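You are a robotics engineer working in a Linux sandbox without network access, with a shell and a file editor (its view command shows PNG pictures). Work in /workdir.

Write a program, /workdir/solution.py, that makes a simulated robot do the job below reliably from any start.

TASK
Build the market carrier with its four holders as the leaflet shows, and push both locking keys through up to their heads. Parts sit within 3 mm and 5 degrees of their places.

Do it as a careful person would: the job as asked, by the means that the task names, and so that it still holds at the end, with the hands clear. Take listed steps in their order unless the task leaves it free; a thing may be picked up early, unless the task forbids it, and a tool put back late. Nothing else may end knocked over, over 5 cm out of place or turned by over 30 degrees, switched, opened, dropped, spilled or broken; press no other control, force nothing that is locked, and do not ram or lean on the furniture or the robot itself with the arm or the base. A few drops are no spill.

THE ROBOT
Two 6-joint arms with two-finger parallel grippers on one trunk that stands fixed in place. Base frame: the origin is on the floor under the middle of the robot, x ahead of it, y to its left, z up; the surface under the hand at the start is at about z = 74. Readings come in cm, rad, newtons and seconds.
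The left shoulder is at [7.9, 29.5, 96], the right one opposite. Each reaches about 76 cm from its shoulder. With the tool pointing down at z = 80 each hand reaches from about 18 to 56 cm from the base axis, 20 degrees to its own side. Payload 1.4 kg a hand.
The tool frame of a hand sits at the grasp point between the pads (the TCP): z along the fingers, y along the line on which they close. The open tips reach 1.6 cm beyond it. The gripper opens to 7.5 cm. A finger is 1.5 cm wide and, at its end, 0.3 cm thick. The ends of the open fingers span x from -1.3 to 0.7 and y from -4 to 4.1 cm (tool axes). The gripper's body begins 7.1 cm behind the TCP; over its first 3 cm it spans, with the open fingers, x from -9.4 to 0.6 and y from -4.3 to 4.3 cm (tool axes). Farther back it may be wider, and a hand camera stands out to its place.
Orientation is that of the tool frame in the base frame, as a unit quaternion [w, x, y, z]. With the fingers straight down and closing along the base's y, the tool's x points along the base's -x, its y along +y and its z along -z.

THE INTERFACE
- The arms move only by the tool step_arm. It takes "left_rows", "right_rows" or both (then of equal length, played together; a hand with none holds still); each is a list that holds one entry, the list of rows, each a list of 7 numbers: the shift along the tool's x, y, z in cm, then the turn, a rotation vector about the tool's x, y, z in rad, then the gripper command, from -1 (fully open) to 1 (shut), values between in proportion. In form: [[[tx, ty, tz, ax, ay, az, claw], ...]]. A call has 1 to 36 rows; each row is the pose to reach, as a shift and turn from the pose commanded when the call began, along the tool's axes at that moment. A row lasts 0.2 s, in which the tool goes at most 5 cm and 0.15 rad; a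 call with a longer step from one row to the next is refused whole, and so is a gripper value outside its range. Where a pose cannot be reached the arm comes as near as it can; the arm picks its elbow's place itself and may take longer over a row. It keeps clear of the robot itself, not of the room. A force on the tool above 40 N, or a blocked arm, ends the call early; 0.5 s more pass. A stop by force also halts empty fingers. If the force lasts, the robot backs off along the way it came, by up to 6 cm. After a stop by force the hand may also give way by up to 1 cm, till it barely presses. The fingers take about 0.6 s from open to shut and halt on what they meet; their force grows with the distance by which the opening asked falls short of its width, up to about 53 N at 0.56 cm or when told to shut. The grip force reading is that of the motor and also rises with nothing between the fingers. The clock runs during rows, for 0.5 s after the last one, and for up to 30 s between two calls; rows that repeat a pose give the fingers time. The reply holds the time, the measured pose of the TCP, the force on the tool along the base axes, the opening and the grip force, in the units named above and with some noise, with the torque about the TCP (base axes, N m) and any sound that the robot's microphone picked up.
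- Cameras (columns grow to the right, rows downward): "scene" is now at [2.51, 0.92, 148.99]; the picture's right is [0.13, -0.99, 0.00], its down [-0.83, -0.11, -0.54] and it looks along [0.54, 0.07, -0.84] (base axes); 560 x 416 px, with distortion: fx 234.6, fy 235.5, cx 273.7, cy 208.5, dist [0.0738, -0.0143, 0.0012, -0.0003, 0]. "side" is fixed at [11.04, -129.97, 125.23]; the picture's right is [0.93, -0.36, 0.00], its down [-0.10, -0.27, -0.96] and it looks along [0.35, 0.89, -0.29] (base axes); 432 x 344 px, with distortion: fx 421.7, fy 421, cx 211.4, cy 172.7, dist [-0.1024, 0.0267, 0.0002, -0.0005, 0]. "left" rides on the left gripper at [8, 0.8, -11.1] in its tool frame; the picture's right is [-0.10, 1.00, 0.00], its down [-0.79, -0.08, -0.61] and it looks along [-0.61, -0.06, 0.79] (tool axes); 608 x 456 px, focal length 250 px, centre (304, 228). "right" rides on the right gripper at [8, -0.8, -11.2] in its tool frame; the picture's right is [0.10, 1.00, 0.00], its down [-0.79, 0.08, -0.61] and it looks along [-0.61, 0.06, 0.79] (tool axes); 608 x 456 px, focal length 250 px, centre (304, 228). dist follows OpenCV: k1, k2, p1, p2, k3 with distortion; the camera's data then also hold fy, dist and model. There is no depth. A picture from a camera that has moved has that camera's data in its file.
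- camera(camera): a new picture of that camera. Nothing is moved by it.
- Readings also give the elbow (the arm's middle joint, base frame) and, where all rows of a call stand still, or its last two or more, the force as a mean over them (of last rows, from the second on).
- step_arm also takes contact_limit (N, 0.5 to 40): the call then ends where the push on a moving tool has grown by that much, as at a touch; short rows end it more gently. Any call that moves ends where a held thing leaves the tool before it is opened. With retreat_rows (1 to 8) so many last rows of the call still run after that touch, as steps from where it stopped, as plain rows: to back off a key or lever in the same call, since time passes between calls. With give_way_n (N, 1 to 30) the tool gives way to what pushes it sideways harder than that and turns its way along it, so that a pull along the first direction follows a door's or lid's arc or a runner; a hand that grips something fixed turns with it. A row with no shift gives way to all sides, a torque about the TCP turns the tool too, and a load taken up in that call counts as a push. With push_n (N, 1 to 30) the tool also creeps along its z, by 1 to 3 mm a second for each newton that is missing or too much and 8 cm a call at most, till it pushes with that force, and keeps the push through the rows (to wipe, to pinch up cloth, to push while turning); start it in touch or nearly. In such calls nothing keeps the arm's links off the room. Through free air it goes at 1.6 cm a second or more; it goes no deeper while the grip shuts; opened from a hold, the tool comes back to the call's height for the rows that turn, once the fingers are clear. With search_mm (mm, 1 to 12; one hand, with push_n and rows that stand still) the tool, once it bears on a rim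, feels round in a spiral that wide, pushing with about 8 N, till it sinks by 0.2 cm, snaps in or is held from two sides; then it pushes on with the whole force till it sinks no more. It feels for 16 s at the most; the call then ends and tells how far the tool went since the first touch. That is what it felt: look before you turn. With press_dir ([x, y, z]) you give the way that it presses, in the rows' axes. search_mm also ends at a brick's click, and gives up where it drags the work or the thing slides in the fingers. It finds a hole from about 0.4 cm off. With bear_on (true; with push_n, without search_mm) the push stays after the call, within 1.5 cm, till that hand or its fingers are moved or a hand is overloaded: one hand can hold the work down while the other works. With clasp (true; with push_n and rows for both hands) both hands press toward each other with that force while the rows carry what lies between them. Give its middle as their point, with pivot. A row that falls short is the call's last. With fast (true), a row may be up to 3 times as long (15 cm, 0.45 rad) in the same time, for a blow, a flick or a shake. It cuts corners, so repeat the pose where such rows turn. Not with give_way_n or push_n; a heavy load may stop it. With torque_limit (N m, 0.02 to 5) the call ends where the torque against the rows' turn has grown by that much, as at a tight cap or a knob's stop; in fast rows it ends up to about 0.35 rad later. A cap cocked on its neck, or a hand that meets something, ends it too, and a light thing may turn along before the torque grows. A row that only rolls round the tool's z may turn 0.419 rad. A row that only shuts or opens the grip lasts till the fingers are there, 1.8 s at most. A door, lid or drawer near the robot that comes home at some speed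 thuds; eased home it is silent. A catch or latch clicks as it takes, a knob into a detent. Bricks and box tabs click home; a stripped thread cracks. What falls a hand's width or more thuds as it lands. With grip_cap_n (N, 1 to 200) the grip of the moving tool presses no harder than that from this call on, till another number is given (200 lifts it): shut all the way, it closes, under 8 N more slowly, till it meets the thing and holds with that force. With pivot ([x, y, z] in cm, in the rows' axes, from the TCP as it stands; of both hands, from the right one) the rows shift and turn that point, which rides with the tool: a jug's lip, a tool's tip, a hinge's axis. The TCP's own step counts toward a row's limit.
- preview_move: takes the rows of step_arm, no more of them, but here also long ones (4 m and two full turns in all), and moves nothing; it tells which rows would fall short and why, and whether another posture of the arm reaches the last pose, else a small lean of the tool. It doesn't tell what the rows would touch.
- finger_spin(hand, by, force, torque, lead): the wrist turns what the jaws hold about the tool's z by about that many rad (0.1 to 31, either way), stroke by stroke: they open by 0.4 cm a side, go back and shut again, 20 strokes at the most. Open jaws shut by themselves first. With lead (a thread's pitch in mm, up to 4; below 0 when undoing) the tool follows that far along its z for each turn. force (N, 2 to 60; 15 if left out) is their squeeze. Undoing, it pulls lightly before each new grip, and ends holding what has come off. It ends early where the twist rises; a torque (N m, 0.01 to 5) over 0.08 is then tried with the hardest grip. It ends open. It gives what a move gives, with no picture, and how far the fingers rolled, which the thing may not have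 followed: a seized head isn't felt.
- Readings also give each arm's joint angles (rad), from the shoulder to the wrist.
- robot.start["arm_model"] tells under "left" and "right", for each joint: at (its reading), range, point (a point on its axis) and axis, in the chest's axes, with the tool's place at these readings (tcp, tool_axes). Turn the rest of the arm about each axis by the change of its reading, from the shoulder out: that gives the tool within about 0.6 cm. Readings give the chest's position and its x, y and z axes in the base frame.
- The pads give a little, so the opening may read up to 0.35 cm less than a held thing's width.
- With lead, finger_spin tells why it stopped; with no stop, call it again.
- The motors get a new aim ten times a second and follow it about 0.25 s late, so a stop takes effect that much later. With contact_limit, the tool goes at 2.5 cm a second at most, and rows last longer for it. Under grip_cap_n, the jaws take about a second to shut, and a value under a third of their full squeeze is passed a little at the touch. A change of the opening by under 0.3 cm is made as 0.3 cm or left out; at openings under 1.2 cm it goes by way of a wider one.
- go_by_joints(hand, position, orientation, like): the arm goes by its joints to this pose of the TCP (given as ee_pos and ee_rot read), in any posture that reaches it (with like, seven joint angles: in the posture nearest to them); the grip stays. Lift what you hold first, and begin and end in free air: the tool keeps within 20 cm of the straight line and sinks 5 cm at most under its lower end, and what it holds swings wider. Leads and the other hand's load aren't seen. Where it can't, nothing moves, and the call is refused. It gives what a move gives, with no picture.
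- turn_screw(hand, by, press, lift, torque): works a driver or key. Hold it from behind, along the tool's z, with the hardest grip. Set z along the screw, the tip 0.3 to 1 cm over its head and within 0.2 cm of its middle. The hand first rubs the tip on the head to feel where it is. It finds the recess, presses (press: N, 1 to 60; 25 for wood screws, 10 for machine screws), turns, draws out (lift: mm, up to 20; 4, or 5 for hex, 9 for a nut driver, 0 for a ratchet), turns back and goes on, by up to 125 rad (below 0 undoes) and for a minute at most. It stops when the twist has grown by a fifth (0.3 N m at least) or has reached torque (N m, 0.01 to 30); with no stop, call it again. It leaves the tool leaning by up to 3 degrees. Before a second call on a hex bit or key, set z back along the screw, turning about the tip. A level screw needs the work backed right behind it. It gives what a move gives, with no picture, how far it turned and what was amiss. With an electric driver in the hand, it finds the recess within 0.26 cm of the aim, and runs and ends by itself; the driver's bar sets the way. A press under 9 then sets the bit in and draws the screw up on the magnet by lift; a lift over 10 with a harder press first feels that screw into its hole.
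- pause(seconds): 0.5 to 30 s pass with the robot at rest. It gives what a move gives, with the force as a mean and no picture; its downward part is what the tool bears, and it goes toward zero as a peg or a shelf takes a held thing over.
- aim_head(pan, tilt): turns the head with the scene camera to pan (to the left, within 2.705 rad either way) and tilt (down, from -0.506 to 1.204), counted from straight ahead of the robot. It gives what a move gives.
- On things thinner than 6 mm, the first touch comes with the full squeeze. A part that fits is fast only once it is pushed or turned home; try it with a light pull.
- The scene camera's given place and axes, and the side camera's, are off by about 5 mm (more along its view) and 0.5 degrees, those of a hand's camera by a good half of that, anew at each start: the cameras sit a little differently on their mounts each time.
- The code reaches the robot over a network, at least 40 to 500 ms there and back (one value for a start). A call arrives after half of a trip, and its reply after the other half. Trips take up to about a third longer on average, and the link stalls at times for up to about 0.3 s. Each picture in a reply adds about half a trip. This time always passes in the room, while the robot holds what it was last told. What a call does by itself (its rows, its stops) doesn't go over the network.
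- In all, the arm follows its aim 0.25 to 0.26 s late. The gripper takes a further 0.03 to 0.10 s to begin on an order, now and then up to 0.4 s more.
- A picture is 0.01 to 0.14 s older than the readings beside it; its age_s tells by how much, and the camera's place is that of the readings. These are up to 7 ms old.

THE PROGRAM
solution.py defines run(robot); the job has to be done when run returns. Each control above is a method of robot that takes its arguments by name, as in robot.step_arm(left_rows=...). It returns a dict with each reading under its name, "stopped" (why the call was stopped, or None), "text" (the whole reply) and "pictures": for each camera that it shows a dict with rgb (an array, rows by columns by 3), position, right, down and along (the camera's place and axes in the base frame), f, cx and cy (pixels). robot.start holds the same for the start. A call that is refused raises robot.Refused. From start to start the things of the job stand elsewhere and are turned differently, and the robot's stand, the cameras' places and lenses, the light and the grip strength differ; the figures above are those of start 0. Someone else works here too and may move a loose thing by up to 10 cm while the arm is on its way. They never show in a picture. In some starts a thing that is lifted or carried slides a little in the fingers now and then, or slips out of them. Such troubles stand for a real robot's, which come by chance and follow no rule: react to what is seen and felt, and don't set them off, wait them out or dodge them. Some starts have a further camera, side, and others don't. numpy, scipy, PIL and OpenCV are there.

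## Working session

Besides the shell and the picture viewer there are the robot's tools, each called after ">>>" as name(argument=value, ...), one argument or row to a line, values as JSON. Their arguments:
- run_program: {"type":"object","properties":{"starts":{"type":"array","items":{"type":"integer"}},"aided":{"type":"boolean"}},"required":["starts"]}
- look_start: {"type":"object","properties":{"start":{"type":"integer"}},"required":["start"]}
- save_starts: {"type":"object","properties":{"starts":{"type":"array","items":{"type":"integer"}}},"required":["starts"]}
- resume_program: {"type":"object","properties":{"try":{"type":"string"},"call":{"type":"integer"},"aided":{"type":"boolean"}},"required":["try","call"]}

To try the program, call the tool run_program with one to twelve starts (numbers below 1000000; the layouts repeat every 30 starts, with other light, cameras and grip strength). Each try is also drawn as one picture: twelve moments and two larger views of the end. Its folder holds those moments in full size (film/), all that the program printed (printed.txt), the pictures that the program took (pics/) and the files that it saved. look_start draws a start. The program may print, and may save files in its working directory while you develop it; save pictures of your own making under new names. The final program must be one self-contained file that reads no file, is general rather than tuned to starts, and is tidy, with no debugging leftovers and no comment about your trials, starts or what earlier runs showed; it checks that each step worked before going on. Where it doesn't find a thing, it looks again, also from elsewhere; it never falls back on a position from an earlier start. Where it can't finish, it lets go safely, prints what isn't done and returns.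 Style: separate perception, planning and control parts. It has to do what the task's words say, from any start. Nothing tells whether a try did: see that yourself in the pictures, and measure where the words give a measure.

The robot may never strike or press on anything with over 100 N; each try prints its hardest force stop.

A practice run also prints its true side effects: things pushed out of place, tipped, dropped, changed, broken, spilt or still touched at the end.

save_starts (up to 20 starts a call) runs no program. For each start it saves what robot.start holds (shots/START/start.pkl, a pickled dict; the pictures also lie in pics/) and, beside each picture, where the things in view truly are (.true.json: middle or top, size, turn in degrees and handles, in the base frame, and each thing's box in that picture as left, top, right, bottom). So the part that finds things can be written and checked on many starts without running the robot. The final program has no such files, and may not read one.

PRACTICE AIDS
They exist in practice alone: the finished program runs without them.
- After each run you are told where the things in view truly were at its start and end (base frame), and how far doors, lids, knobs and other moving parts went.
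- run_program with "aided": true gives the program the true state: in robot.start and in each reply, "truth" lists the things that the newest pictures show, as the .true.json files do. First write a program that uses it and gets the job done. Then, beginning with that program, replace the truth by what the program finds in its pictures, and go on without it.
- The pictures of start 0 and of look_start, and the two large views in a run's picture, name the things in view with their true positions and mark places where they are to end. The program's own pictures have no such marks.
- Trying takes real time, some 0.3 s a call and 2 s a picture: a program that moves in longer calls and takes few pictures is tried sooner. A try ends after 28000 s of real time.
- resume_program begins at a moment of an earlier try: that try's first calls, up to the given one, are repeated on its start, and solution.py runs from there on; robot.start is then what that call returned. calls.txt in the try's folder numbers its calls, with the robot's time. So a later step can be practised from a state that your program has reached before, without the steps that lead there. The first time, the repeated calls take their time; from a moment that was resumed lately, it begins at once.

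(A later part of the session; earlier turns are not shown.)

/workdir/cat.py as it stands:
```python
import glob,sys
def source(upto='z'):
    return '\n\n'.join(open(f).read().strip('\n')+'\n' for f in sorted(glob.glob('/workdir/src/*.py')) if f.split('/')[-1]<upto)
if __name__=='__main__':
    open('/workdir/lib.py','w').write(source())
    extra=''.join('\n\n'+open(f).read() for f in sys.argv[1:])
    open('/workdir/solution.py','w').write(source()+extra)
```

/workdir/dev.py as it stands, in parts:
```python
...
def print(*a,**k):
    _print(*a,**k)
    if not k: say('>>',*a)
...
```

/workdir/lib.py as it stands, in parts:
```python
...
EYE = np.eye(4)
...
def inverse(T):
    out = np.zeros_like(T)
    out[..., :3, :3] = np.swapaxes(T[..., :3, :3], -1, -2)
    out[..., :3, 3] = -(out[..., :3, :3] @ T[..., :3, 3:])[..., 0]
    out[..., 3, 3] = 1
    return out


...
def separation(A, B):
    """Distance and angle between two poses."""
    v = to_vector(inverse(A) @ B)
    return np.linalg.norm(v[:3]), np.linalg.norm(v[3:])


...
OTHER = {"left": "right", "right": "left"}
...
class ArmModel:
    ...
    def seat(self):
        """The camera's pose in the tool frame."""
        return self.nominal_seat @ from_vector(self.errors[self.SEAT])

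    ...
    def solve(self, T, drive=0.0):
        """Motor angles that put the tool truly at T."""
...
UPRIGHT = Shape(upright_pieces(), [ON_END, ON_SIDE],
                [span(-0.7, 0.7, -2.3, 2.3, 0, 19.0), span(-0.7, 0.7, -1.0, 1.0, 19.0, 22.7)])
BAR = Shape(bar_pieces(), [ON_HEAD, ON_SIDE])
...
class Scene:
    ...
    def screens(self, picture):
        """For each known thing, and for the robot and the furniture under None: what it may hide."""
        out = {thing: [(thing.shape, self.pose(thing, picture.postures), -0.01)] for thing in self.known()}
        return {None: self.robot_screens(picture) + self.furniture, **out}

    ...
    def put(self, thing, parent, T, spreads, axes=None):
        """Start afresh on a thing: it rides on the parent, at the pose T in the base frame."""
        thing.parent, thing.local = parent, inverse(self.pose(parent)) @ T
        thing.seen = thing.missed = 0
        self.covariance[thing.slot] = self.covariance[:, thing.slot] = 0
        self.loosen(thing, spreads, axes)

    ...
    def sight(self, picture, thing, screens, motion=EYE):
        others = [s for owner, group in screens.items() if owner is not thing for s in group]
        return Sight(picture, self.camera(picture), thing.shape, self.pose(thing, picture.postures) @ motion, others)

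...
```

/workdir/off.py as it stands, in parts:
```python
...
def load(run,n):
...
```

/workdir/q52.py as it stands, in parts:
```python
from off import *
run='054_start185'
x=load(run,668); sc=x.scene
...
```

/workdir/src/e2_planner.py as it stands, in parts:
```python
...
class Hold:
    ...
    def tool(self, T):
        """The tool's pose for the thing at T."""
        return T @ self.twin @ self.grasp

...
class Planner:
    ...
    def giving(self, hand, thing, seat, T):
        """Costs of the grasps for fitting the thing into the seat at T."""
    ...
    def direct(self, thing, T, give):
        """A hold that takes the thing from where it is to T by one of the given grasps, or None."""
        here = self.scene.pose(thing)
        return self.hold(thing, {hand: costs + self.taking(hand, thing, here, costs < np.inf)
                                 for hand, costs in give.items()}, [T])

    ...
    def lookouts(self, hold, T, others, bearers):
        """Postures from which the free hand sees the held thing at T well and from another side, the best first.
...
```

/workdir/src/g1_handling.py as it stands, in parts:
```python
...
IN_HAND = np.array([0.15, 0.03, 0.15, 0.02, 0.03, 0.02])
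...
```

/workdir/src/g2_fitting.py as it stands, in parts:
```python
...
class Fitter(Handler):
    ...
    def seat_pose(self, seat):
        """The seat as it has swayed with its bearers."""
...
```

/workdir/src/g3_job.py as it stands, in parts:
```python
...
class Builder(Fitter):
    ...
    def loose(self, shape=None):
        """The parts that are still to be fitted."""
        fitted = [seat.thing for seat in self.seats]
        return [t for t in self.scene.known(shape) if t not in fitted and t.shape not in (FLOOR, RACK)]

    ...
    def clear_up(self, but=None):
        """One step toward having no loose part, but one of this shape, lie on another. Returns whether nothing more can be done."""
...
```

View /tmp/m.png

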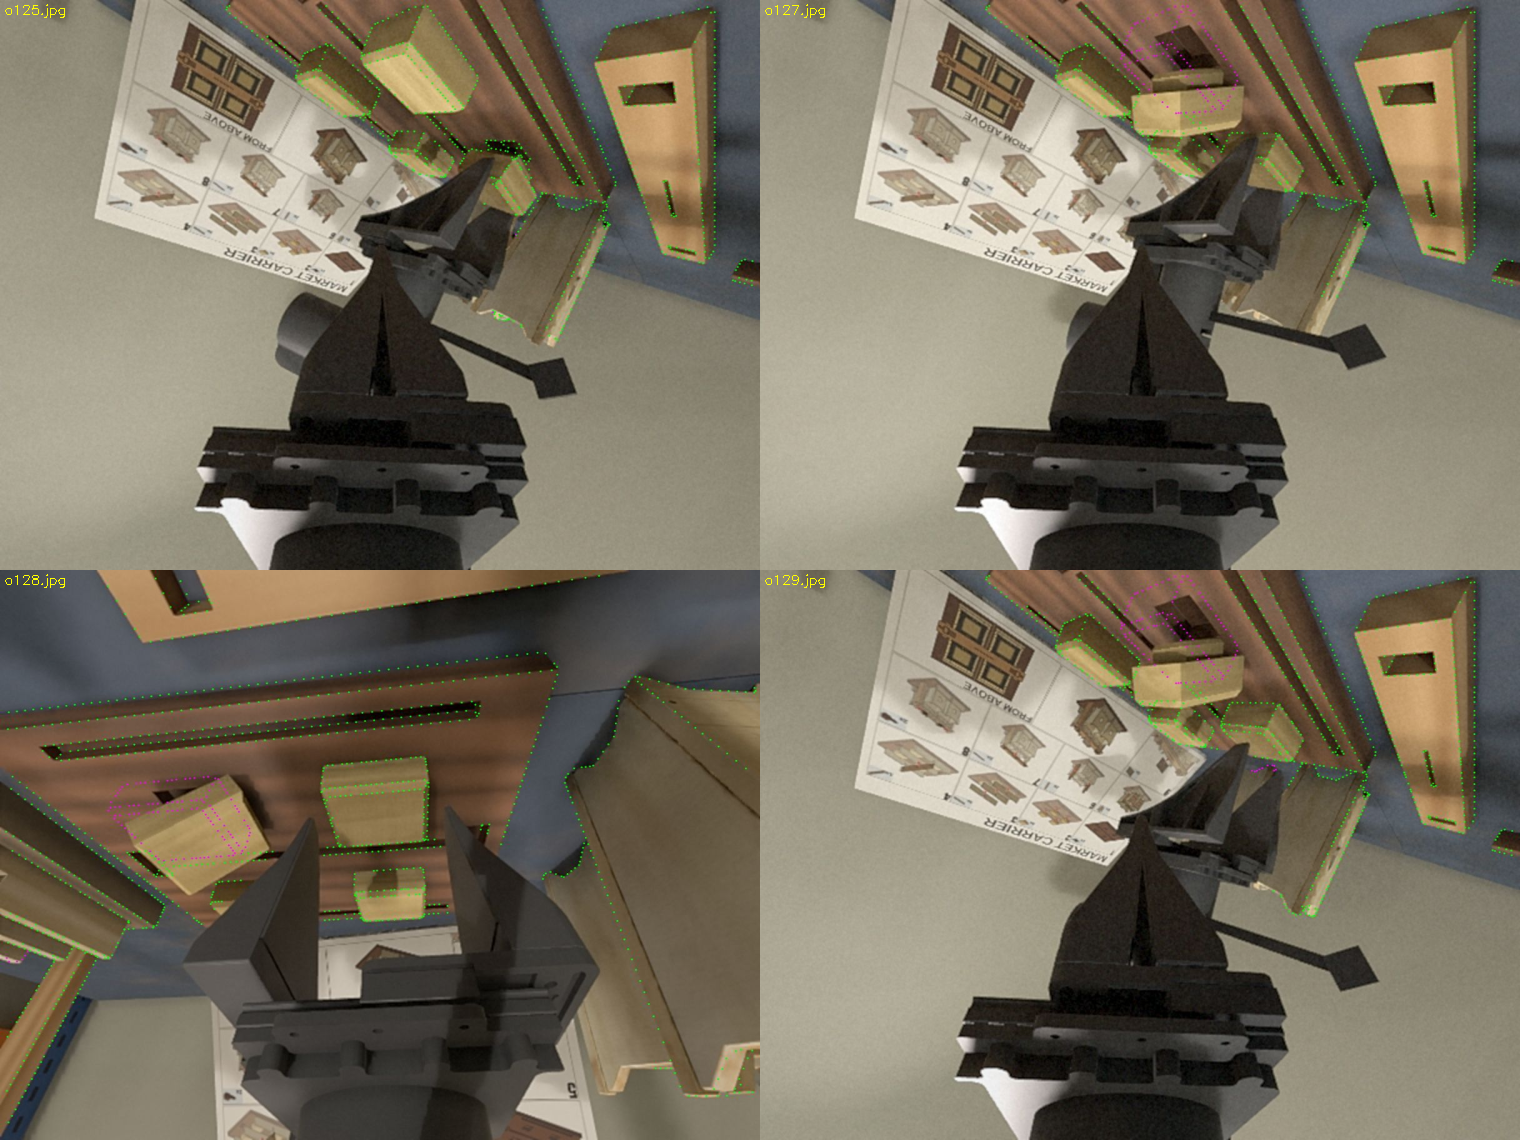

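```bash
cd /workdir; python3 lint.py && python3 cat.py dev.py && cp -r src bak/src_055; grep -n "lookouts\|let_go" dev.py | cut -c1-120; cat > q53.py <<'EOF'
from off import *
x=load('054_start185',700); sc=x.scene; seat=[s for s in x.seats if s.thing is None][0]; t=x.loose(BAR)[0]; T=x.seat_pose(seat)
h=x.planner.direct(t,T,x.giving(t,seat,T)); sc.put(t,h.hand,x.arms[h.hand].tool()@inverse(h.grasp),IN_HAND)
print(h.hand,separation(EYE,h.slid))
bs=[b.thing for b in seat.bearers]; work=sc.arms[h.hand].solve(T@seat.mouth@inverse(t.local))
for b in ([],bs):
  for k in range(5):
    q=x.planner.lookouts(h,T@seat.mouth,[T@seat.mouth],b)[0]; p=x.planner.lenses[OTHER[h.hand]]; p.postures={OTHER[h.hand]:(q,0.,0.),h.hand:(work,0.,h.width)}
    print([len(sc.sight(p,u,sc.screens(p))) for u in (t,x.floor,*bs)],end=' ')
  print()
x=load('054_start185',1217); x.put_by=lambda plan:print(plan and (plan[0].thing.name,plan[1][:3,3])) or plan is not None
print(x.clear_up(UPRIGHT))
EOF
python3 q53.py; python3 cat.py dev.py
```

```text
undefined set() set() unused set() long lines 0
left (np.float64(8.86585953951353e-12), np.float64(4.0348736750781806e-17))
[151, 109, 51, 87] [156, 115, 49, 92] [112, 118, 19, 17] [140, 152, 45, 76] [182, 86, 45, 78] 
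[176, 55, 59, 92] [163, 92, 30, 87] [194, 101, 64, 72] [178, 44, 35, 95] [170, 117, 39, 74] 
('handle bar', array([48.79, 38.22, 74.  ]))
False
```

```bash
cd /workdir && ls bak | tail -5 && wc -l solution.py && head -30 solution.py
```

```text
src_049
src_050
src_052
src_054
src_055
3676 solution.py
"""Builds the market carrier from its kit with two arms and their cameras.

Lengths are in cm and angles in rad. Poses are 4 x 4 matrices in the base frame.
The sections are: geometry, the arm's model, the parts' shapes, perception, planning,
control, and the job itself.
"""
import contextlib
import dataclasses
import functools
import itertools

import cv2
import numpy as np
from scipy.sparse.csgraph import connected_components
from scipy.spatial import ConvexHull, cKDTree
from scipy.spatial.transform import Rotation

# ======================================================================================
# Geometry
# ======================================================================================

EYE = np.eye(4)
UP = np.array([0.0, 0.0, 1.0])


def pose(rot=None, pos=(0, 0, 0)):
    out = np.eye(4)
    if rot is not None:
        out[:3, :3] = rot
    out[:3, 3] = pos
```

```bash
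cd /workdir && python3 lint.py && python3 cat.py && cp solution.py bak/solution_055.py && wc -l solution.py && grep -n -i "truth\|open(\|pickle\|imwrite\|trace" solution.py | head; python3 -c "import solution; print('ok')"
```

```text
undefined set() set() unused set() long lines 0
3567 solution.py
716:        pixels, tangents = self.traced(EYE)
731:    def traced(self, motion, every=1):
740:        return np.linalg.eigvalsh(np.cov(self.traced(EYE)[0].T))[0] < 2.5 ** 2
744:        pixels, tangents = self.traced(motion)
745:        theirs, along = map(np.vstack, zip(*[sight.traced(EYE) for sight in others]))
760:        pixels, tangents = self.traced(motions, every)
765:        pixels, tangents = self.traced(motion)
1078:        return np.linalg.norm(sight.traced(from_vector(fit.motion))[0] - sight.traced(EYE)[0], axis=1).mean()
ok
```

>>> run_program(
  starts=[195,196,197,199,200,201,202,203,204,205,206,208],
  aided=false,
)

```text
start 195: the program ran to its end; ended at 1617 s after 926 calls; force stops 0; side effects: none; picture: runs/055_start195/film.png
truly, at the start (base frame, cm): carrier floor middle [50.0, 2.4, 74.9], turned -89.0 degrees; long divider middle [43.3, -22.4, 77.4], turned 2.0 degrees; long divider middle [43.5, -26.6, 77.4], turned 2.0 degrees; long divider middle [43.6, -30.8, 77.4], turned 2.0 degrees; cross divider middle [43.7, -35.0, 77.0], turned 2.0 degrees; carrier upright middle [28.4, -13.1, 85.3], turned -35.0 degrees; locking key middle [28.8, 18.9, 74.9], turned 112.0 degrees; carrier upright middle [65.6, -33.3, 85.3], turned -20.0 degrees; locking key middle [28.7, -5.1, 74.9], turned 75.0 degrees; handle bar middle [34.8, 1.4, 74.8], turned -87.0 degrees; stall card middle [28.7, -29.2, 77.9], turned -88.0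 degrees; seat block middle [34.7, 27.4, 75.6], turned -89.0 degrees; market holder middle [48.0, 37.1, 81.9], turned 4.0 degrees; seat block middle [35.4, 50.0, 75.6], turned -87.0 degrees; market holder middle [47.2, 24.5, 81.9], turned -18.0 degrees; seat block middle [46.2, 49.2, 75.6], turned 111.0 degrees
truly, at the end (base frame, cm): carrier floor middle [46.5, 0.7, 74.9], turned -92.0 degrees; long divider middle [56.0, 0.4, 77.4], turned 88.0 degrees; long divider middle [37.2, 1.0, 77.4], turned 88.0 degrees; long divider middle [46.6, 0.7, 77.4], turned 88.0 degrees; cross divider middle [46.5, 0.7, 77.8], turned -2.0 degrees; carrier upright middle [46.9, 12.5, 85.8], turned -92.0 degrees; locking key middle [46.9, 12.2, 96.1], turned 88.0 degrees; carrier upright middle [46.2, -11.1, 85.8], turned 88.0 degrees; locking key middle [46.2, -10.7, 96.1], turned -92.0 degrees; handle bar middle [46.5, 0.8, 94.4], turned -92.0 degrees; stall card middle [46.6, 0.8, 96.7], turned -92.0 degrees; seat block middle [41.7, 6.5, 76.4], turned -92.0 degrees; market holder middle [51.2, -4.8, 83.7], turned -2.0 degrees; seat block middle [41.4, -4.7, 76.4], turned 88.0 degrees; market holder middle [51.6, 6.2, 83.7], turned -2.0 degrees; seat block middle [51.7, 6.2, 76.4], turned 88.0 degrees
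Not in place: cross divider

start 196: the program ran to its end; ended at 2334 s after 1152 calls; force stops 0; side effects: none; picture: runs/055_start196/film.png
truly, at the start (base frame, cm): carrier floor middle [50.8, 5.8, 74.9], turned -90.0 degrees; long divider middle [43.4, -15.8, 77.4], turned 6.0 degrees; long divider middle [43.9, -20.0, 77.4], turned 6.0 degrees; long divider middle [44.3, -24.2, 77.4], turned 6.0 degrees; cross divider middle [44.8, -28.3, 77.0], turned 6.0 degrees; carrier upright middle [66.3, -3.7, 74.7], turned -62.0 degrees; locking key middle [36.3, 34.0, 74.9], turned 1.0 degrees; carrier upright middle [67.2, -21.3, 85.3], turned -36.0 degrees; locking key middle [29.0, 24.5, 74.9], turned -23.0 degrees; handle bar middle [33.8, 6.6, 74.8], turned -82.0 degrees; stall card middle [29.3, -23.7, 77.9], turned -84.0 degrees; seat block middle [38.6, 28.6, 75.6], turned 94.0 degrees; market holder middle [51.3, 42.4, 81.9], turned -8.0 degrees; seat block middle [39.3, 40.0, 75.6], turned -91.0 degrees; market holder middle [48.0, 27.3, 81.9], turned 2.0 degrees; seat block middle [33.0, 50.8, 75.6], turned 128.0 degrees
truly, at the end (base frame, cm): carrier floor middle [45.8, 4.6, 74.9], turned -89.0 degrees; long divider middle [55.2, 4.8, 77.4], turned -89.0 degrees; long divider middle [45.8, 4.6, 77.4], turned 91.0 degrees; long divider middle [36.4, 4.4, 77.4], turned 91.0 degrees; cross divider middle [45.8, 4.6, 77.8], turned 1.0 degrees; carrier upright middle [46.0, -7.3, 85.8], turned -89.0 degrees; locking key middle [45.6, 16.0, 96.1], turned 91.0 degrees; carrier upright middle [45.6, 16.3, 85.8], turned -89.0 degrees; locking key middle [46.0, -7.0, 96.2], turned -89.0 degrees; handle bar middle [45.8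, 4.5, 94.4], turned -89.0 degrees; stall card middle [45.8, 4.5, 96.7], turned -89.0 degrees; seat block middle [40.7, 10.0, 76.4], turned 91.0 degrees; market holder middle [50.8, -1.0, 83.7], turned 1.0 degrees; seat block middle [40.9, -1.1, 76.4], turned -89.0 degrees; market holder middle [50.6, 10.3, 83.7], turned 1.0 degrees; seat block middle [50.7, 10.2, 76.4], turned 91.0 degrees
Mishap: a long divider stands askew
Mishap: the right arm was stopped

start 197: the program ran to its end; ended at 1891 s after 1064 calls; force stops 0; side effects: none; picture: runs/055_start197/film.png
truly, at the start (base frame, cm): carrier floor middle [55.4, -3.0, 74.9], turned -91.0 degrees; long divider middle [54.7, -22.7, 77.4], turned 2.0 degrees; long divider middle [54.8, -26.9, 77.4], turned 2.0 degrees; long divider middle [54.9, -31.1, 77.4], turned 2.0 degrees; cross divider middle [55.1, -35.3, 77.0], turned 2.0 degrees; carrier upright middle [70.4, -38.3, 85.3], turned -173.0 degrees; locking key middle [34.1, 0.0, 74.9], turned 136.0 degrees; carrier upright middle [46.5, -48.5, 85.3], turned -96.0 degrees; locking key middle [33.9, -11.8, 74.9], turned 2.0 degrees; handle bar middle [40.8, -1.7, 74.8], turned -90.0 degrees; stall card middle [40.0, -29.4, 77.9], turned -88.0 degrees; seat block middle [46.3, 46.1, 75.6], turned 66.0 degrees; market holder middle [51.6, 33.5, 81.9], turned 18.0 degrees; seat block middle [38.6, 18.6, 75.6], turned -133.0 degrees; market holder middle [49.6, 18.5, 81.9], turned 177.0 degrees; market holder middle [62.3, 20.7, 81.9], turned -11.0 degrees
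truly, at the end (base frame, cm): carrier floor middle [46.3, -2.3, 74.9], turned -94.0 degrees; long divider middle [55.7, -3.1, 77.4], turned 86.0 degrees; long divider middle [36.9, -1.7, 77.4], turned 86.0 degrees; long divider middle [46.3, -2.4, 77.4], turned 86.0 degrees; cross divider middle [46.2, -2.4, 77.8], turned -4.0 degrees; carrier upright middle [45.4, -14.1, 85.8], turned -94.0 degrees; locking key middle [45.4, -13.8, 96.1], turned -94.0 degrees; carrier upright middle [47.1, 9.4, 85.8], turned -94.0 degrees; locking key middle [47.0, 9.1, 96.2], turned 86.0 degrees; handle bar middle [46.2, -2.4, 94.4], turned -94.0 degrees; stall card middle [46.2, -2.4, 96.7], turned -94.0 degrees; seat block middle [40.9, -7.5, 76.4], turned -94.0 degrees; market holder middle [50.7, -8.2, 83.7], turned -5.0 degrees; seat block middle [50.8, -8.3, 76.4], turned -95.0 degrees; market holder middle [51.5, 2.8, 83.7], turned 176.0 degrees; seat block middle [41.7, 3.6, 76.4], turned -94.0 degrees
Mishap: a thing was not where it had been

start 199: the program ran to its end; ended at 1773 s after 985 calls; force stops 0; side effects: none; picture: runs/055_start199/film.png
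truly, at the start (base frame, cm): carrier floor middle [53.4, 6.1, 74.9], turned -94.0 degrees; long divider middle [49.8, -14.3, 77.4], turned 0.0 degrees; long divider middle [49.8, -18.5, 77.4], turned 0.0 degrees; long divider middle [49.8, -22.7, 77.4], turned 0.0 degrees; cross divider middle [49.8, -26.9, 77.0], turned 0.0 degrees; carrier upright middle [63.7, -24.6, 85.3], turned 3.0 degrees; locking key middle [37.3, 39.5, 74.9], turned 88.0 degrees; carrier upright middle [67.6, -19.2, 85.3], turned 30.0 degrees; locking key middle [28.6, -7.7, 74.9], turned -4.0 degrees; handle bar middle [36.5, 6.1, 74.8], turned -97.0 degrees; stall card middle [35.0, -20.6, 77.9], turned -90.0 degrees; seat block middle [28.4, 18.0, 75.6], turned 163.0 degrees; market holder middle [46.9, 46.4, 81.9], turned 160.0 degrees; seat block middle [33.6, 26.8, 75.6], turned 108.0 degrees; market holder middle [45.1, 33.0, 81.9], turned 3.0 degrees; seat block middle [34.6, 47.4, 75.6], turned 170.0 degrees
truly, at the end (base frame, cm): carrier floor middle [46.1, 5.3, 74.9], turned -95.0 degrees; long divider middle [55.5, 4.5, 77.4], turned 85.0 degrees; long divider middle [46.1, 5.2, 77.4], turned 85.0 degrees; long divider middle [36.8, 6.1, 77.4], turned 85.0 degrees; cross divider middle [46.2, 5.3, 77.8], turned -5.0 degrees; carrier upright middle [45.1, -6.5, 85.8], turned 85.0 degrees; locking key middle [45.1, -6.2, 96.2], turned -95.0 degrees; carrier upright middle [47.0, 17.1, 85.8], turned 85.0 degrees; locking key middle [47.0, 16.7, 96.1], turned 85.0 degrees; handle bar middle [46.0, 5.4, 94.4], turned -95.0 degrees; stall card middle [46.1, 5.4, 96.7], turned -94.0 degrees; seat block middle [50.6, -0.7, 76.4], turned 85.0 degrees; market holder middle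 [40.7, 0.3, 83.7], turned -4.0 degrees; seat block middle [51.5, 10.4, 76.4], turned -95.0 degrees; market holder middle [50.5, -0.8, 83.7], turned -6.0 degrees; seat block middle [40.6, 0.1, 76.4], turned 86.0 degrees
Mishap: no clear path for the left arm

start 200: the program ran to its end; ended at 1605 s after 907 calls; force stops 0; side effects: none; picture: runs/055_start200/film.png
truly, at the start (base frame, cm): carrier floor middle [55.7, 7.3, 74.9], turned -93.0 degrees; long divider middle [54.8, -14.3, 77.4], turned 0.0 degrees; long divider middle [54.8, -18.5, 77.4], turned 0.0 degrees; long divider middle [54.8, -22.7, 77.4], turned 0.0 degrees; cross divider middle [54.8, -26.9, 77.0], turned 0.0 degrees; carrier upright middle [69.2, -23.6, 85.3], turned -39.0 degrees; locking key middle [34.5, 12.0, 74.9], turned 119.0 degrees; carrier upright middle [72.4, -17.2, 85.3], turned 96.0 degrees; locking key middle [33.5, -14.1, 74.9], turned -117.0 degrees; handle bar middle [40.3, 7.8, 74.8], turned -88.0 degrees; stall card middle [40.0, -20.6, 77.9], turned -90.0 degrees; seat block middle [63.2, 38.8, 75.6], turned -174.0 degrees; market holder middle [49.4, 51.6, 81.9], turned -48.0 degrees; seat block middle [35.0, 50.3, 75.6], turned -103.0 degrees; market holder middle [52.8, 28.1, 81.9], turned -4.0 degrees; seat block middle [36.1, 39.0, 75.6], turned -70.0 degrees
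truly, at the end (base frame, cm): carrier floor middle [46.4, 4.9, 74.9], turned -92.0 degrees; long divider middle [55.8, 4.4, 77.4], turned 88.0 degrees; long divider middle [37.0, 5.2, 77.4], turned 88.0 degrees; long divider middle [46.4, 4.8, 77.4], turned 88.0 degrees; cross divider middle [46.4, 4.8, 77.8], turned -2.0 degrees; carrier upright middle [45.9, -6.9, 85.8], turned 88.0 degrees; locking key middle [46.8, 16.4, 96.2], turned 88.0 degrees; carrier upright middle [46.9, 16.7, 85.8], turned 88.0 degrees; locking key middle [45.9, -6.6, 96.2], turned -92.0 degrees; handle bar middle [46.4, 4.9, 94.4], turned -92.0 degrees; stall card middle [46.3, 5.0, 96.7], turned -92.0 degrees; seat block middle [41.6, 10.7, 76.4], turned 88.0 degrees; market holder middle [41.2, -0.4, 83.7], turned 178.0 degrees; seat block middle [51.1, -0.9, 76.4], turned -93.0 degrees; market holder middle [51.5, 10.3, 83.7], turned -2.0 degrees; seat block middle [51.6, 10.2, 76.4], turned 88.0 degrees

start 201: the program ran to its end; ended at 1881 s after 1003 calls; force stops 0; side effects: none; picture: runs/055_start201/film.png
truly, at the start (base frame, cm): carrier floor middle [50.9, 3.3, 74.9], turned -94.0 degrees; long divider middle [50.3, -16.8, 77.4], turned 0.0 degrees; long divider middle [50.3, -21.0, 77.4], turned 0.0 degrees; long divider middle [50.3, -25.2, 77.4], turned 0.0 degrees; cross divider middle [50.4, -29.4, 77.0], turned 0.0 degrees; carrier upright middle [27.5, -13.4, 85.3], turned 49.0 degrees; locking key middle [28.7, 17.9, 74.9], turned 14.0 degrees; carrier upright middle [30.4, -31.0, 85.3], turned -167.0 degrees; locking key middle [29.4, -4.2, 74.9], turned -132.0 degrees; handle bar middle [35.6, 1.5, 74.8], turned -90.0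 degrees; stall card middle [35.5, -23.2, 77.9], turned -90.0 degrees; seat block middle [38.5, 25.6, 75.6], turned -103.0 degrees; market holder middle [48.5, 44.6, 81.9], turned -91.0 degrees; seat block middle [38.3, 35.6, 75.6], turned 69.0 degrees; market holder middle [47.0, 26.4, 81.9], turned -2.0 degrees; seat block middle [32.9, 47.5, 75.6], turned 87.0 degrees
truly, at the end (base frame, cm): carrier floor middle [45.8, 2.1, 74.9], turned -94.0 degrees; long divider middle [55.2, 1.3, 77.4], turned 86.0 degrees; long divider middle [45.8, 2.1, 77.4], turned 86.0 degrees; long divider middle [36.4, 2.7, 77.4], turned 86.0 degrees; cross divider middle [45.9, 2.0, 77.8], turned -4.0 degrees; carrier upright middle [44.9, -9.7, 85.8], turned 86.0 degrees; locking key middle [46.5, 13.5, 96.1], turned 86.0 degrees; carrier upright middle [46.6, 13.8, 85.8], turned -94.0 degrees; locking key middle [44.9, -9.4, 96.1], turned -94.0 degrees; handle bar middle [45.7, 2.1, 94.4], turned -94.0 degrees; stall card middle [45.8, 2.1, 96.7], turned -94.0 degrees; seat block middle [41.2, 8.0, 76.4], turned -94.0 degrees; market holder middle [40.3, -3.1, 83.7], turned 176.0 degrees; seat block middle [50.3, -3.9, 76.4], turned 86.0 degrees; market holder middle [50.2, -3.9, 83.7], turned -5.0 degrees; seat block middle [51.1, 7.3, 76.4], turned 86.0 degrees
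Mishap: the upright won't go into its seat

start 202: the program ran to its end; ended at 1506 s after 933 calls; force stops 0; side effects: none; picture: runs/055_start202/film.png
truly, at the start (base frame, cm): carrier floor middle [46.0, 1.3, 74.9], turned -90.0 degrees; long divider middle [47.5, -17.7, 77.4], turned -1.0 degrees; long divider middle [47.4, -21.9, 77.4], turned -1.0 degrees; long divider middle [47.3, -26.1, 77.4], turned -1.0 degrees; cross divider middle [47.2, -30.3, 77.0], turned -1.0 degrees; carrier upright middle [49.7, -46.1, 85.3], turned -178.0 degrees; locking key middle [25.8, 13.6, 74.9], turned 91.0 degrees; carrier upright middle [39.0, -42.9, 85.3], turned 127.0 degrees; locking key middle [24.8, -13.2, 74.9], turned 88.0 degrees; handle bar middle [30.6, 1.5, 74.8], turned -90.0 degrees; stall card middle [32.5, -23.7, 77.9], turned -91.0 degrees; seat block middle [23.1, 28.6, 75.6], turned 115.0 degrees; market holder middle [31.6, 47.4, 81.9], turned 117.0 degrees; seat block middle [38.0, 36.0, 75.6], turned -113.0 degrees; market holder middle [40.2, 25.2, 81.9], turned 3.0 degrees; seat block middle [48.7, 46.5, 75.6], turned -87.0 degrees
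truly, at the end (base frame, cm): carrier floor middle [46.0, 1.3, 74.9], turned -90.0 degrees; long divider middle [55.4, 1.3, 77.4], turned 90.0 degrees; long divider middle [46.0, 1.3, 77.4], turned 90.0 degrees; long divider middle [36.6, 1.3, 77.4], turned 90.0 degrees; cross divider middle [46.0, 1.3, 77.8], turned 0.0 degrees; carrier upright middle [45.9, -10.5, 85.8], turned -90.0 degrees; locking key middle [45.9, -10.2, 96.1], turned -90.0 degrees; carrier upright middle [46.0, 13.1, 85.8], turned 90.0 degrees; locking key middle [46.0, 12.8, 96.1], turned 90.0 degrees; handle bar middle [45.9, 1.4, 94.4], turned -90.0 degrees; stall card middle [45.9, 1.4, 96.7], turned -90.0 degrees; seat block middle [51.0, -4.3, 76.4], turned 89.0 degrees; market holder middle [40.8, 6.9, 83.7], turned 0.0 degrees; seat block middle [40.9, 6.9, 76.4], turned 90.0 degrees; market holder middle [50.8, 6.9, 83.7], turned 0.0 degrees; seat block middle [41.0, -4.3, 76.4], turned 90.0 degrees

start 203: the program ran to its end; ended at 1538 s after 915 calls; force stops 0; side effects: none; picture: runs/055_start203/film.png
truly, at the start (base frame, cm): carrier floor middle [51.4, 0.2, 74.9], turned -85.0 degrees; long divider middle [51.8, -18.6, 77.4], turned -2.0 degrees; long divider middle [51.7, -22.8, 77.4], turned -2.0 degrees; long divider middle [51.5, -27.0, 77.4], turned -2.0 degrees; cross divider middle [51.4, -31.2, 77.0], turned -2.0 degrees; carrier upright middle [29.2, -24.9, 85.3], turned 108.0 degrees; locking key middle [29.4, -7.1, 74.9], turned -177.0 degrees; carrier upright middle [67.7, -24.5, 85.3], turned 95.0 degrees; locking key middle [26.9, 5.0, 74.9], turned -114.0 degrees; handle bar middle [35.6, 1.5, 74.8], turned -90.0 degrees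; stall card middle [36.8, -24.5, 77.9], turned -92.0 degrees; seat block middle [37.4, 21.6, 75.6], turned -96.0 degrees; market holder middle [45.6, 39.6, 81.9], turned -164.0 degrees; seat block middle [31.1, 36.6, 75.6], turned -145.0 degrees; market holder middle [47.0, 24.9, 81.9], turned 0.0 degrees; seat block middle [34.2, 47.6, 75.6], turned 152.0 degrees
truly, at the end (base frame, cm): carrier floor middle [45.5, -0.4, 74.9], turned -87.0 degrees; long divider middle [54.9, 0.1, 77.4], turned 93.0 degrees; long divider middle [45.5, -0.4, 77.4], turned 93.0 degrees; long divider middle [36.1, -0.9, 77.4], turned 93.0 degrees; cross divider middle [45.5, -0.3, 77.8], turned 3.0 degrees; carrier upright middle [44.8, 11.3, 85.8], turned 93.0 degrees; locking key middle [46.1, -11.9, 96.2], turned -87.0 degrees; carrier upright middle [46.1, -12.2, 85.8], turned 93.0 degrees; locking key middle [44.8, 11.0, 96.1], turned 93.0 degrees; handle bar middle [45.5, -0.4, 94.4], turned -87.0 degrees; stall card middle [45.5, -0.5, 96.7], turned -87.0 degrees; seat block middle [40.2, 4.9, 76.4], turned -87.0 degrees; market holder middle [40.7, -6.2, 83.7], turned -176.0 degrees; seat block middle [40.8, -6.3, 76.4], turned 93.0 degrees; market holder middle [50.7, -5.6, 83.7], turned 3.0 degrees; seat block middle [50.1, 5.4, 76.4], turned 93.0 degrees

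start 204: the program ran to its end; ended at 1457 s after 922 calls; force stops 0; side effects: none; picture: runs/055_start204/film.png
truly, at the start (base frame, cm): carrier floor middle [56.4, -1.5, 74.9], turned -94.0 degrees; long divider middle [55.3, -23.9, 77.4], turned 3.0 degrees; long divider middle [55.5, -28.1, 77.4], turned 3.0 degrees; long divider middle [55.8, -32.3, 77.4], turned 3.0 degrees; cross divider middle [56.0, -36.5, 77.0], turned 3.0 degrees; carrier upright middle [32.3, -36.0, 85.3], turned 91.0 degrees; locking key middle [34.3, -27.1, 74.9], turned -27.0 degrees; carrier upright middle [49.7, -20.3, 85.3], turned -120.0 degrees; locking key middle [33.0, -4.8, 74.9], turned -35.0 degrees; handle bar middle [40.1, -4.1, 74.8], turned -91.0 degrees; stall card middle [40.8, -31.0, 77.9], turned -87.0 degrees; seat block middle [42.8, 18.2, 75.6], turned -95.0 degrees; market holder middle [51.9, 33.2, 81.9], turned -11.0 degrees; seat block middle [38.0, 42.2, 75.6], turned 45.0 degrees; market holder middle [52.2, 19.3, 81.9], turned -1.0 degrees; seat block middle [42.1, 28.2, 75.6], turned -72.0 degrees
truly, at the end (base frame, cm): carrier floor middle [46.5, -1.7, 74.9], turned -93.0 degrees; long divider middle [37.2, -1.1, 77.4], turned 86.0 degrees; long divider middle [55.9, -2.3, 77.4], turned 87.0 degrees; long divider middle [46.5, -1.6, 77.4], turned 87.0 degrees; cross divider middle [46.5, -1.6, 77.8], turned -3.0 degrees; carrier upright middle [47.2, 10.1, 85.8], turned 87.0 degrees; locking key middle [45.8, -13.1, 96.2], turned -93.0 degrees; carrier upright middle [45.8, -13.4, 85.8], turned -93.0 degrees; locking key middle [47.2, 9.8, 96.2], turned 87.0 degrees; handle bar middle [46.5, -1.6, 94.4],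 turned -93.0 degrees; stall card middle [46.4, -1.7, 96.7], turned -93.0 degrees; seat block middle [51.2, -7.5, 76.4], turned -94.0 degrees; market holder middle [51.0, -7.4, 83.7], turned -4.0 degrees; seat block middle [41.2, -6.9, 76.4], turned -93.0 degrees; market holder middle [51.7, 3.5, 83.7], turned -4.0 degrees; seat block middle [51.8, 3.6, 76.4], turned -94.0 degrees
Mishap: the long divider's seat is out of reach

start 205: the program ran to its end; ended at 1855 s after 1030 calls; force stops 0; side effects: none; picture: runs/055_start205/film.png
truly, at the start (base frame, cm): carrier floor middle [45.2, 2.4, 74.9], turned -89.0 degrees; long divider middle [47.5, -20.2, 77.4], turned -10.0 degrees; long divider middle [46.8, -24.4, 77.4], turned -10.0 degrees; long divider middle [46.1, -28.5, 77.4], turned -10.0 degrees; cross divider middle [45.4, -32.6, 77.0], turned -10.0 degrees; carrier upright middle [28.6, -13.7, 76.3], turned 94.0 degrees; locking key middle [21.6, 4.0, 74.9], turned 77.0 degrees; carrier upright middle [61.3, -17.8, 75.4], turned -160.0 degrees; locking key middle [22.2, -6.9, 74.9], turned 90.0 degrees; handle bar middle [27.6, 0.7, 74.8], turned -86.0 degrees; stall card middle [31.8, -24.0, 77.9], turned -99.0 degrees; seat block middle [29.1, 35.3, 75.6], turned -170.0 degrees; market holder middle [39.4, 36.7, 81.9], turned -19.0 degrees; seat block middle [46.9, 50.6, 75.6], turned -39.0 degrees; market holder middle [33.9, 23.8, 81.9], turned 0.0 degrees; seat block middle [29.1, 48.9, 75.6], turned -94.0 degrees
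truly, at the end (base frame, cm): carrier floor middle [45.2, 2.4, 74.9], turned -89.0 degrees; long divider middle [54.6, 2.6, 77.4], turned -89.0 degrees; long divider middle [45.3, 2.4, 77.4], turned 91.0 degrees; long divider middle [35.9, 2.2, 77.4], turned 91.0 degrees; cross divider middle [45.2, 2.4, 77.8], turned 1.0 degrees; carrier upright middle [45.5, -9.4, 85.8], turned 91.0 degrees; locking key middle [45.4, -9.1, 96.2], turned -89.0 degrees; carrier upright middle [44.9, 14.2, 85.8], turned 91.0 degrees; locking key middle [44.9, 13.9, 96.2], turned 91.0 degrees; handle bar middle [45.2, 2.5, 94.4], turned -89.0 degrees; stall card middle [45.2, 2.5, 96.7], turned -88.0 degrees; seat block middle [50.1, 8.1, 76.4], turned 91.0 degrees; market holder middle [50.2, -3.1, 83.7], turned -179.0 degrees; seat block middle [40.3, -3.3, 76.4], turned -89.0 degrees; market holder middle [40.3, -3.4, 83.7], turned 3.0 degrees; seat block middle [50.3, -3.1, 76.4], turned 91.0 degrees

start 206: the program ran to its end; ended at 1470 s after 911 calls; force stops 0; side effects: none; picture: runs/055_start206/film.png
truly, at the start (base frame, cm): carrier floor middle [45.9, 2.9, 74.9], turned -94.0 degrees; long divider middle [42.4, -18.3, 77.4], turned -3.0 degrees; long divider middle [42.1, -22.5, 77.4], turned -3.0 degrees; long divider middle [41.9, -26.7, 77.4], turned -3.0 degrees; cross divider middle [41.6, -30.8, 77.0], turned -3.0 degrees; carrier upright middle [59.8, -30.8, 85.3], turned -93.0 degrees; locking key middle [24.4, 1.7, 74.9], turned -103.0 degrees; carrier upright middle [59.2, -21.7, 85.3], turned -28.0 degrees; locking key middle [25.1, -11.4, 74.9], turned 14.0 degrees; handle bar middle [30.6, 6.5, 74.8], turned -90.0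 degrees; stall card middle [27.2, -23.7, 77.9], turned -93.0 degrees; seat block middle [33.3, 30.7, 75.6], turned -94.0 degrees; market holder middle [34.7, 52.5, 81.9], turned -51.0 degrees; seat block middle [25.5, 40.9, 75.6], turned 32.0 degrees; market holder middle [41.8, 31.5, 81.9], turned 2.0 degrees; seat block middle [54.9, 41.3, 75.6], turned 171.0 degrees
truly, at the end (base frame, cm): carrier floor middle [45.9, 2.9, 74.9], turned -94.0 degrees; long divider middle [55.3, 2.1, 77.4], turned 86.0 degrees; long divider middle [46.0, 2.9, 77.4], turned 86.0 degrees; long divider middle [36.5, 3.6, 77.4], turned 86.0 degrees; cross divider middle [45.9, 2.9, 77.8], turned -5.0 degrees; carrier upright middle [46.8, 14.7, 85.8], turned -94.0 degrees; locking key middle [45.0, -8.5, 96.2], turned -94.0 degrees; carrier upright middle [45.0, -8.8, 85.8], turned 86.0 degrees; locking key middle [46.8, 14.4, 96.1], turned 86.0 degrees; handle bar middle [45.8, 3.0, 94.4], turned -94.0 degrees; stall card middle [45.8, 2.9, 96.7], turned -94.0 degrees; seat block middle [40.5, -2.3, 76.4], turned 86.0 degrees; market holder middle [50.3, -2.9, 83.7], turned 175.0 degrees; seat block middle [51.3, 8.1, 76.4], turned 85.0 degrees; market holder middle [51.2, 8.2, 83.7], turned -4.0 degrees; seat block middle [50.4, -3.0, 76.4], turned 86.0 degrees
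Mishap: the right arm was stopped

start 208: the program ran to its end; ended at 1481 s after 926 calls; force stops 0; side effects: none; picture: runs/055_start208/film.png
truly, at the start (base frame, cm): carrier floor middle [45.3, 1.7, 74.9], turned -89.0 degrees; long divider middle [44.8, -19.3, 77.4], turned 0.0 degrees; long divider middle [44.8, -23.5, 77.4], turned 0.0 degrees; long divider middle [44.8, -27.7, 77.4], turned 0.0 degrees; cross divider middle [44.8, -31.9, 77.0], turned 0.0 degrees; carrier upright middle [47.6, -44.1, 85.3], turned -163.0 degrees; locking key middle [24.2, 1.0, 74.9], turned 79.0 degrees; carrier upright middle [50.3, -14.8, 85.3], turned 106.0 degrees; locking key middle [23.6, -20.8, 74.9], turned -117.0 degrees; handle bar middle [30.1, -0.6, 74.8], turned -92.0 degrees; stall card middle [30.0, -25.6, 77.9], turned -90.0 degrees; seat block middle [32.7, 20.7, 75.6], turned 60.0 degrees; market holder middle [43.0, 37.8, 81.9], turned -134.0 degrees; seat block middle [30.9, 36.3, 75.6], turned -85.0 degrees; market holder middle [41.7, 24.1, 81.9], turned 0.0 degrees; seat block middle [28.9, 48.4, 75.6], turned 140.0 degrees
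truly, at the end (base frame, cm): carrier floor middle [45.3, 1.7, 74.9], turned -89.0 degrees; long divider middle [54.7, 1.8, 77.4], turned -89.0 degrees; long divider middle [45.3, 1.7, 77.4], turned 91.0 degrees; long divider middle [35.9, 1.6, 77.4], turned 91.0 degrees; cross divider middle [45.3, 1.7, 77.8], turned 1.0 degrees; carrier upright middle [45.4, -10.1, 85.8], turned -89.0 degrees; locking key middle [45.1, 13.2, 96.2], turned 91.0 degrees; carrier upright middle [45.1, 13.5, 85.8], turned 91.0 degrees; locking key middle [45.4, -9.8, 96.2], turned -89.0 degrees; handle bar middle [45.3, 1.6, 94.4], turned 91.0 degrees; stall card middle [45.2, 1.7, 96.7], turned -90.0 degrees; seat block middle [40.2, 7.2, 76.4], turned -90.0 degrees; market holder middle [50.2, -3.7, 83.7], turned -179.0 degrees; seat block middle [40.4, -4.0, 76.4], turned -89.0 degrees; market holder middle [50.1, 7.3, 83.7], turned 1.0 degrees; seat block middle [50.2, 7.3, 76.4], turned 91.0 degrees
Mishap: a thing was not where it had been
Mishap: the long divider's seat is out of reach
```

```bash
cd /workdir && ls runs/055_start195 && ls runs/055_start195/film && cat runs/055_start195/printed.txt && ls runs/055_start195/pics | tail -12 && cat mont.py
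```

```text
calls.txt
film
film.png
pics
printed.txt
solution.py
00_0s.png
01_432s.png
02_852s.png
03_983s.png
04_1144s.png
05_1229s.png
06_1336s.png
07_1380s.png
08_1429s.png
09_1490s.png
10_1542s.png
11_1617s.png
Not in place: cross divider
946_left.json
946_left.png
947_right.json
947_right.png
951_left.json
951_left.png
953_left.json
953_left.png
956_right.json
956_right.png
958_right.json
958_right.png
import sys,cv2,numpy as np
out=sys.argv[1]; cols=int(sys.argv[2]); w=int(sys.argv[3]); ims=[]
for f in sys.argv[4:]:
    im=cv2.imread(f); im=cv2.resize(im,(w,int(w*0.75)),interpolation=cv2.INTER_AREA); cv2.putText(im,f[-16:],(4,14),0,.45,(0,255,255),1); ims.append(im)
while len(ims)%cols: ims.append(ims[0]*0)
cv2.imwrite(out,np.vstack([np.hstack(ims[i:i+cols]) for i in range(0,len(ims),cols)]))
```

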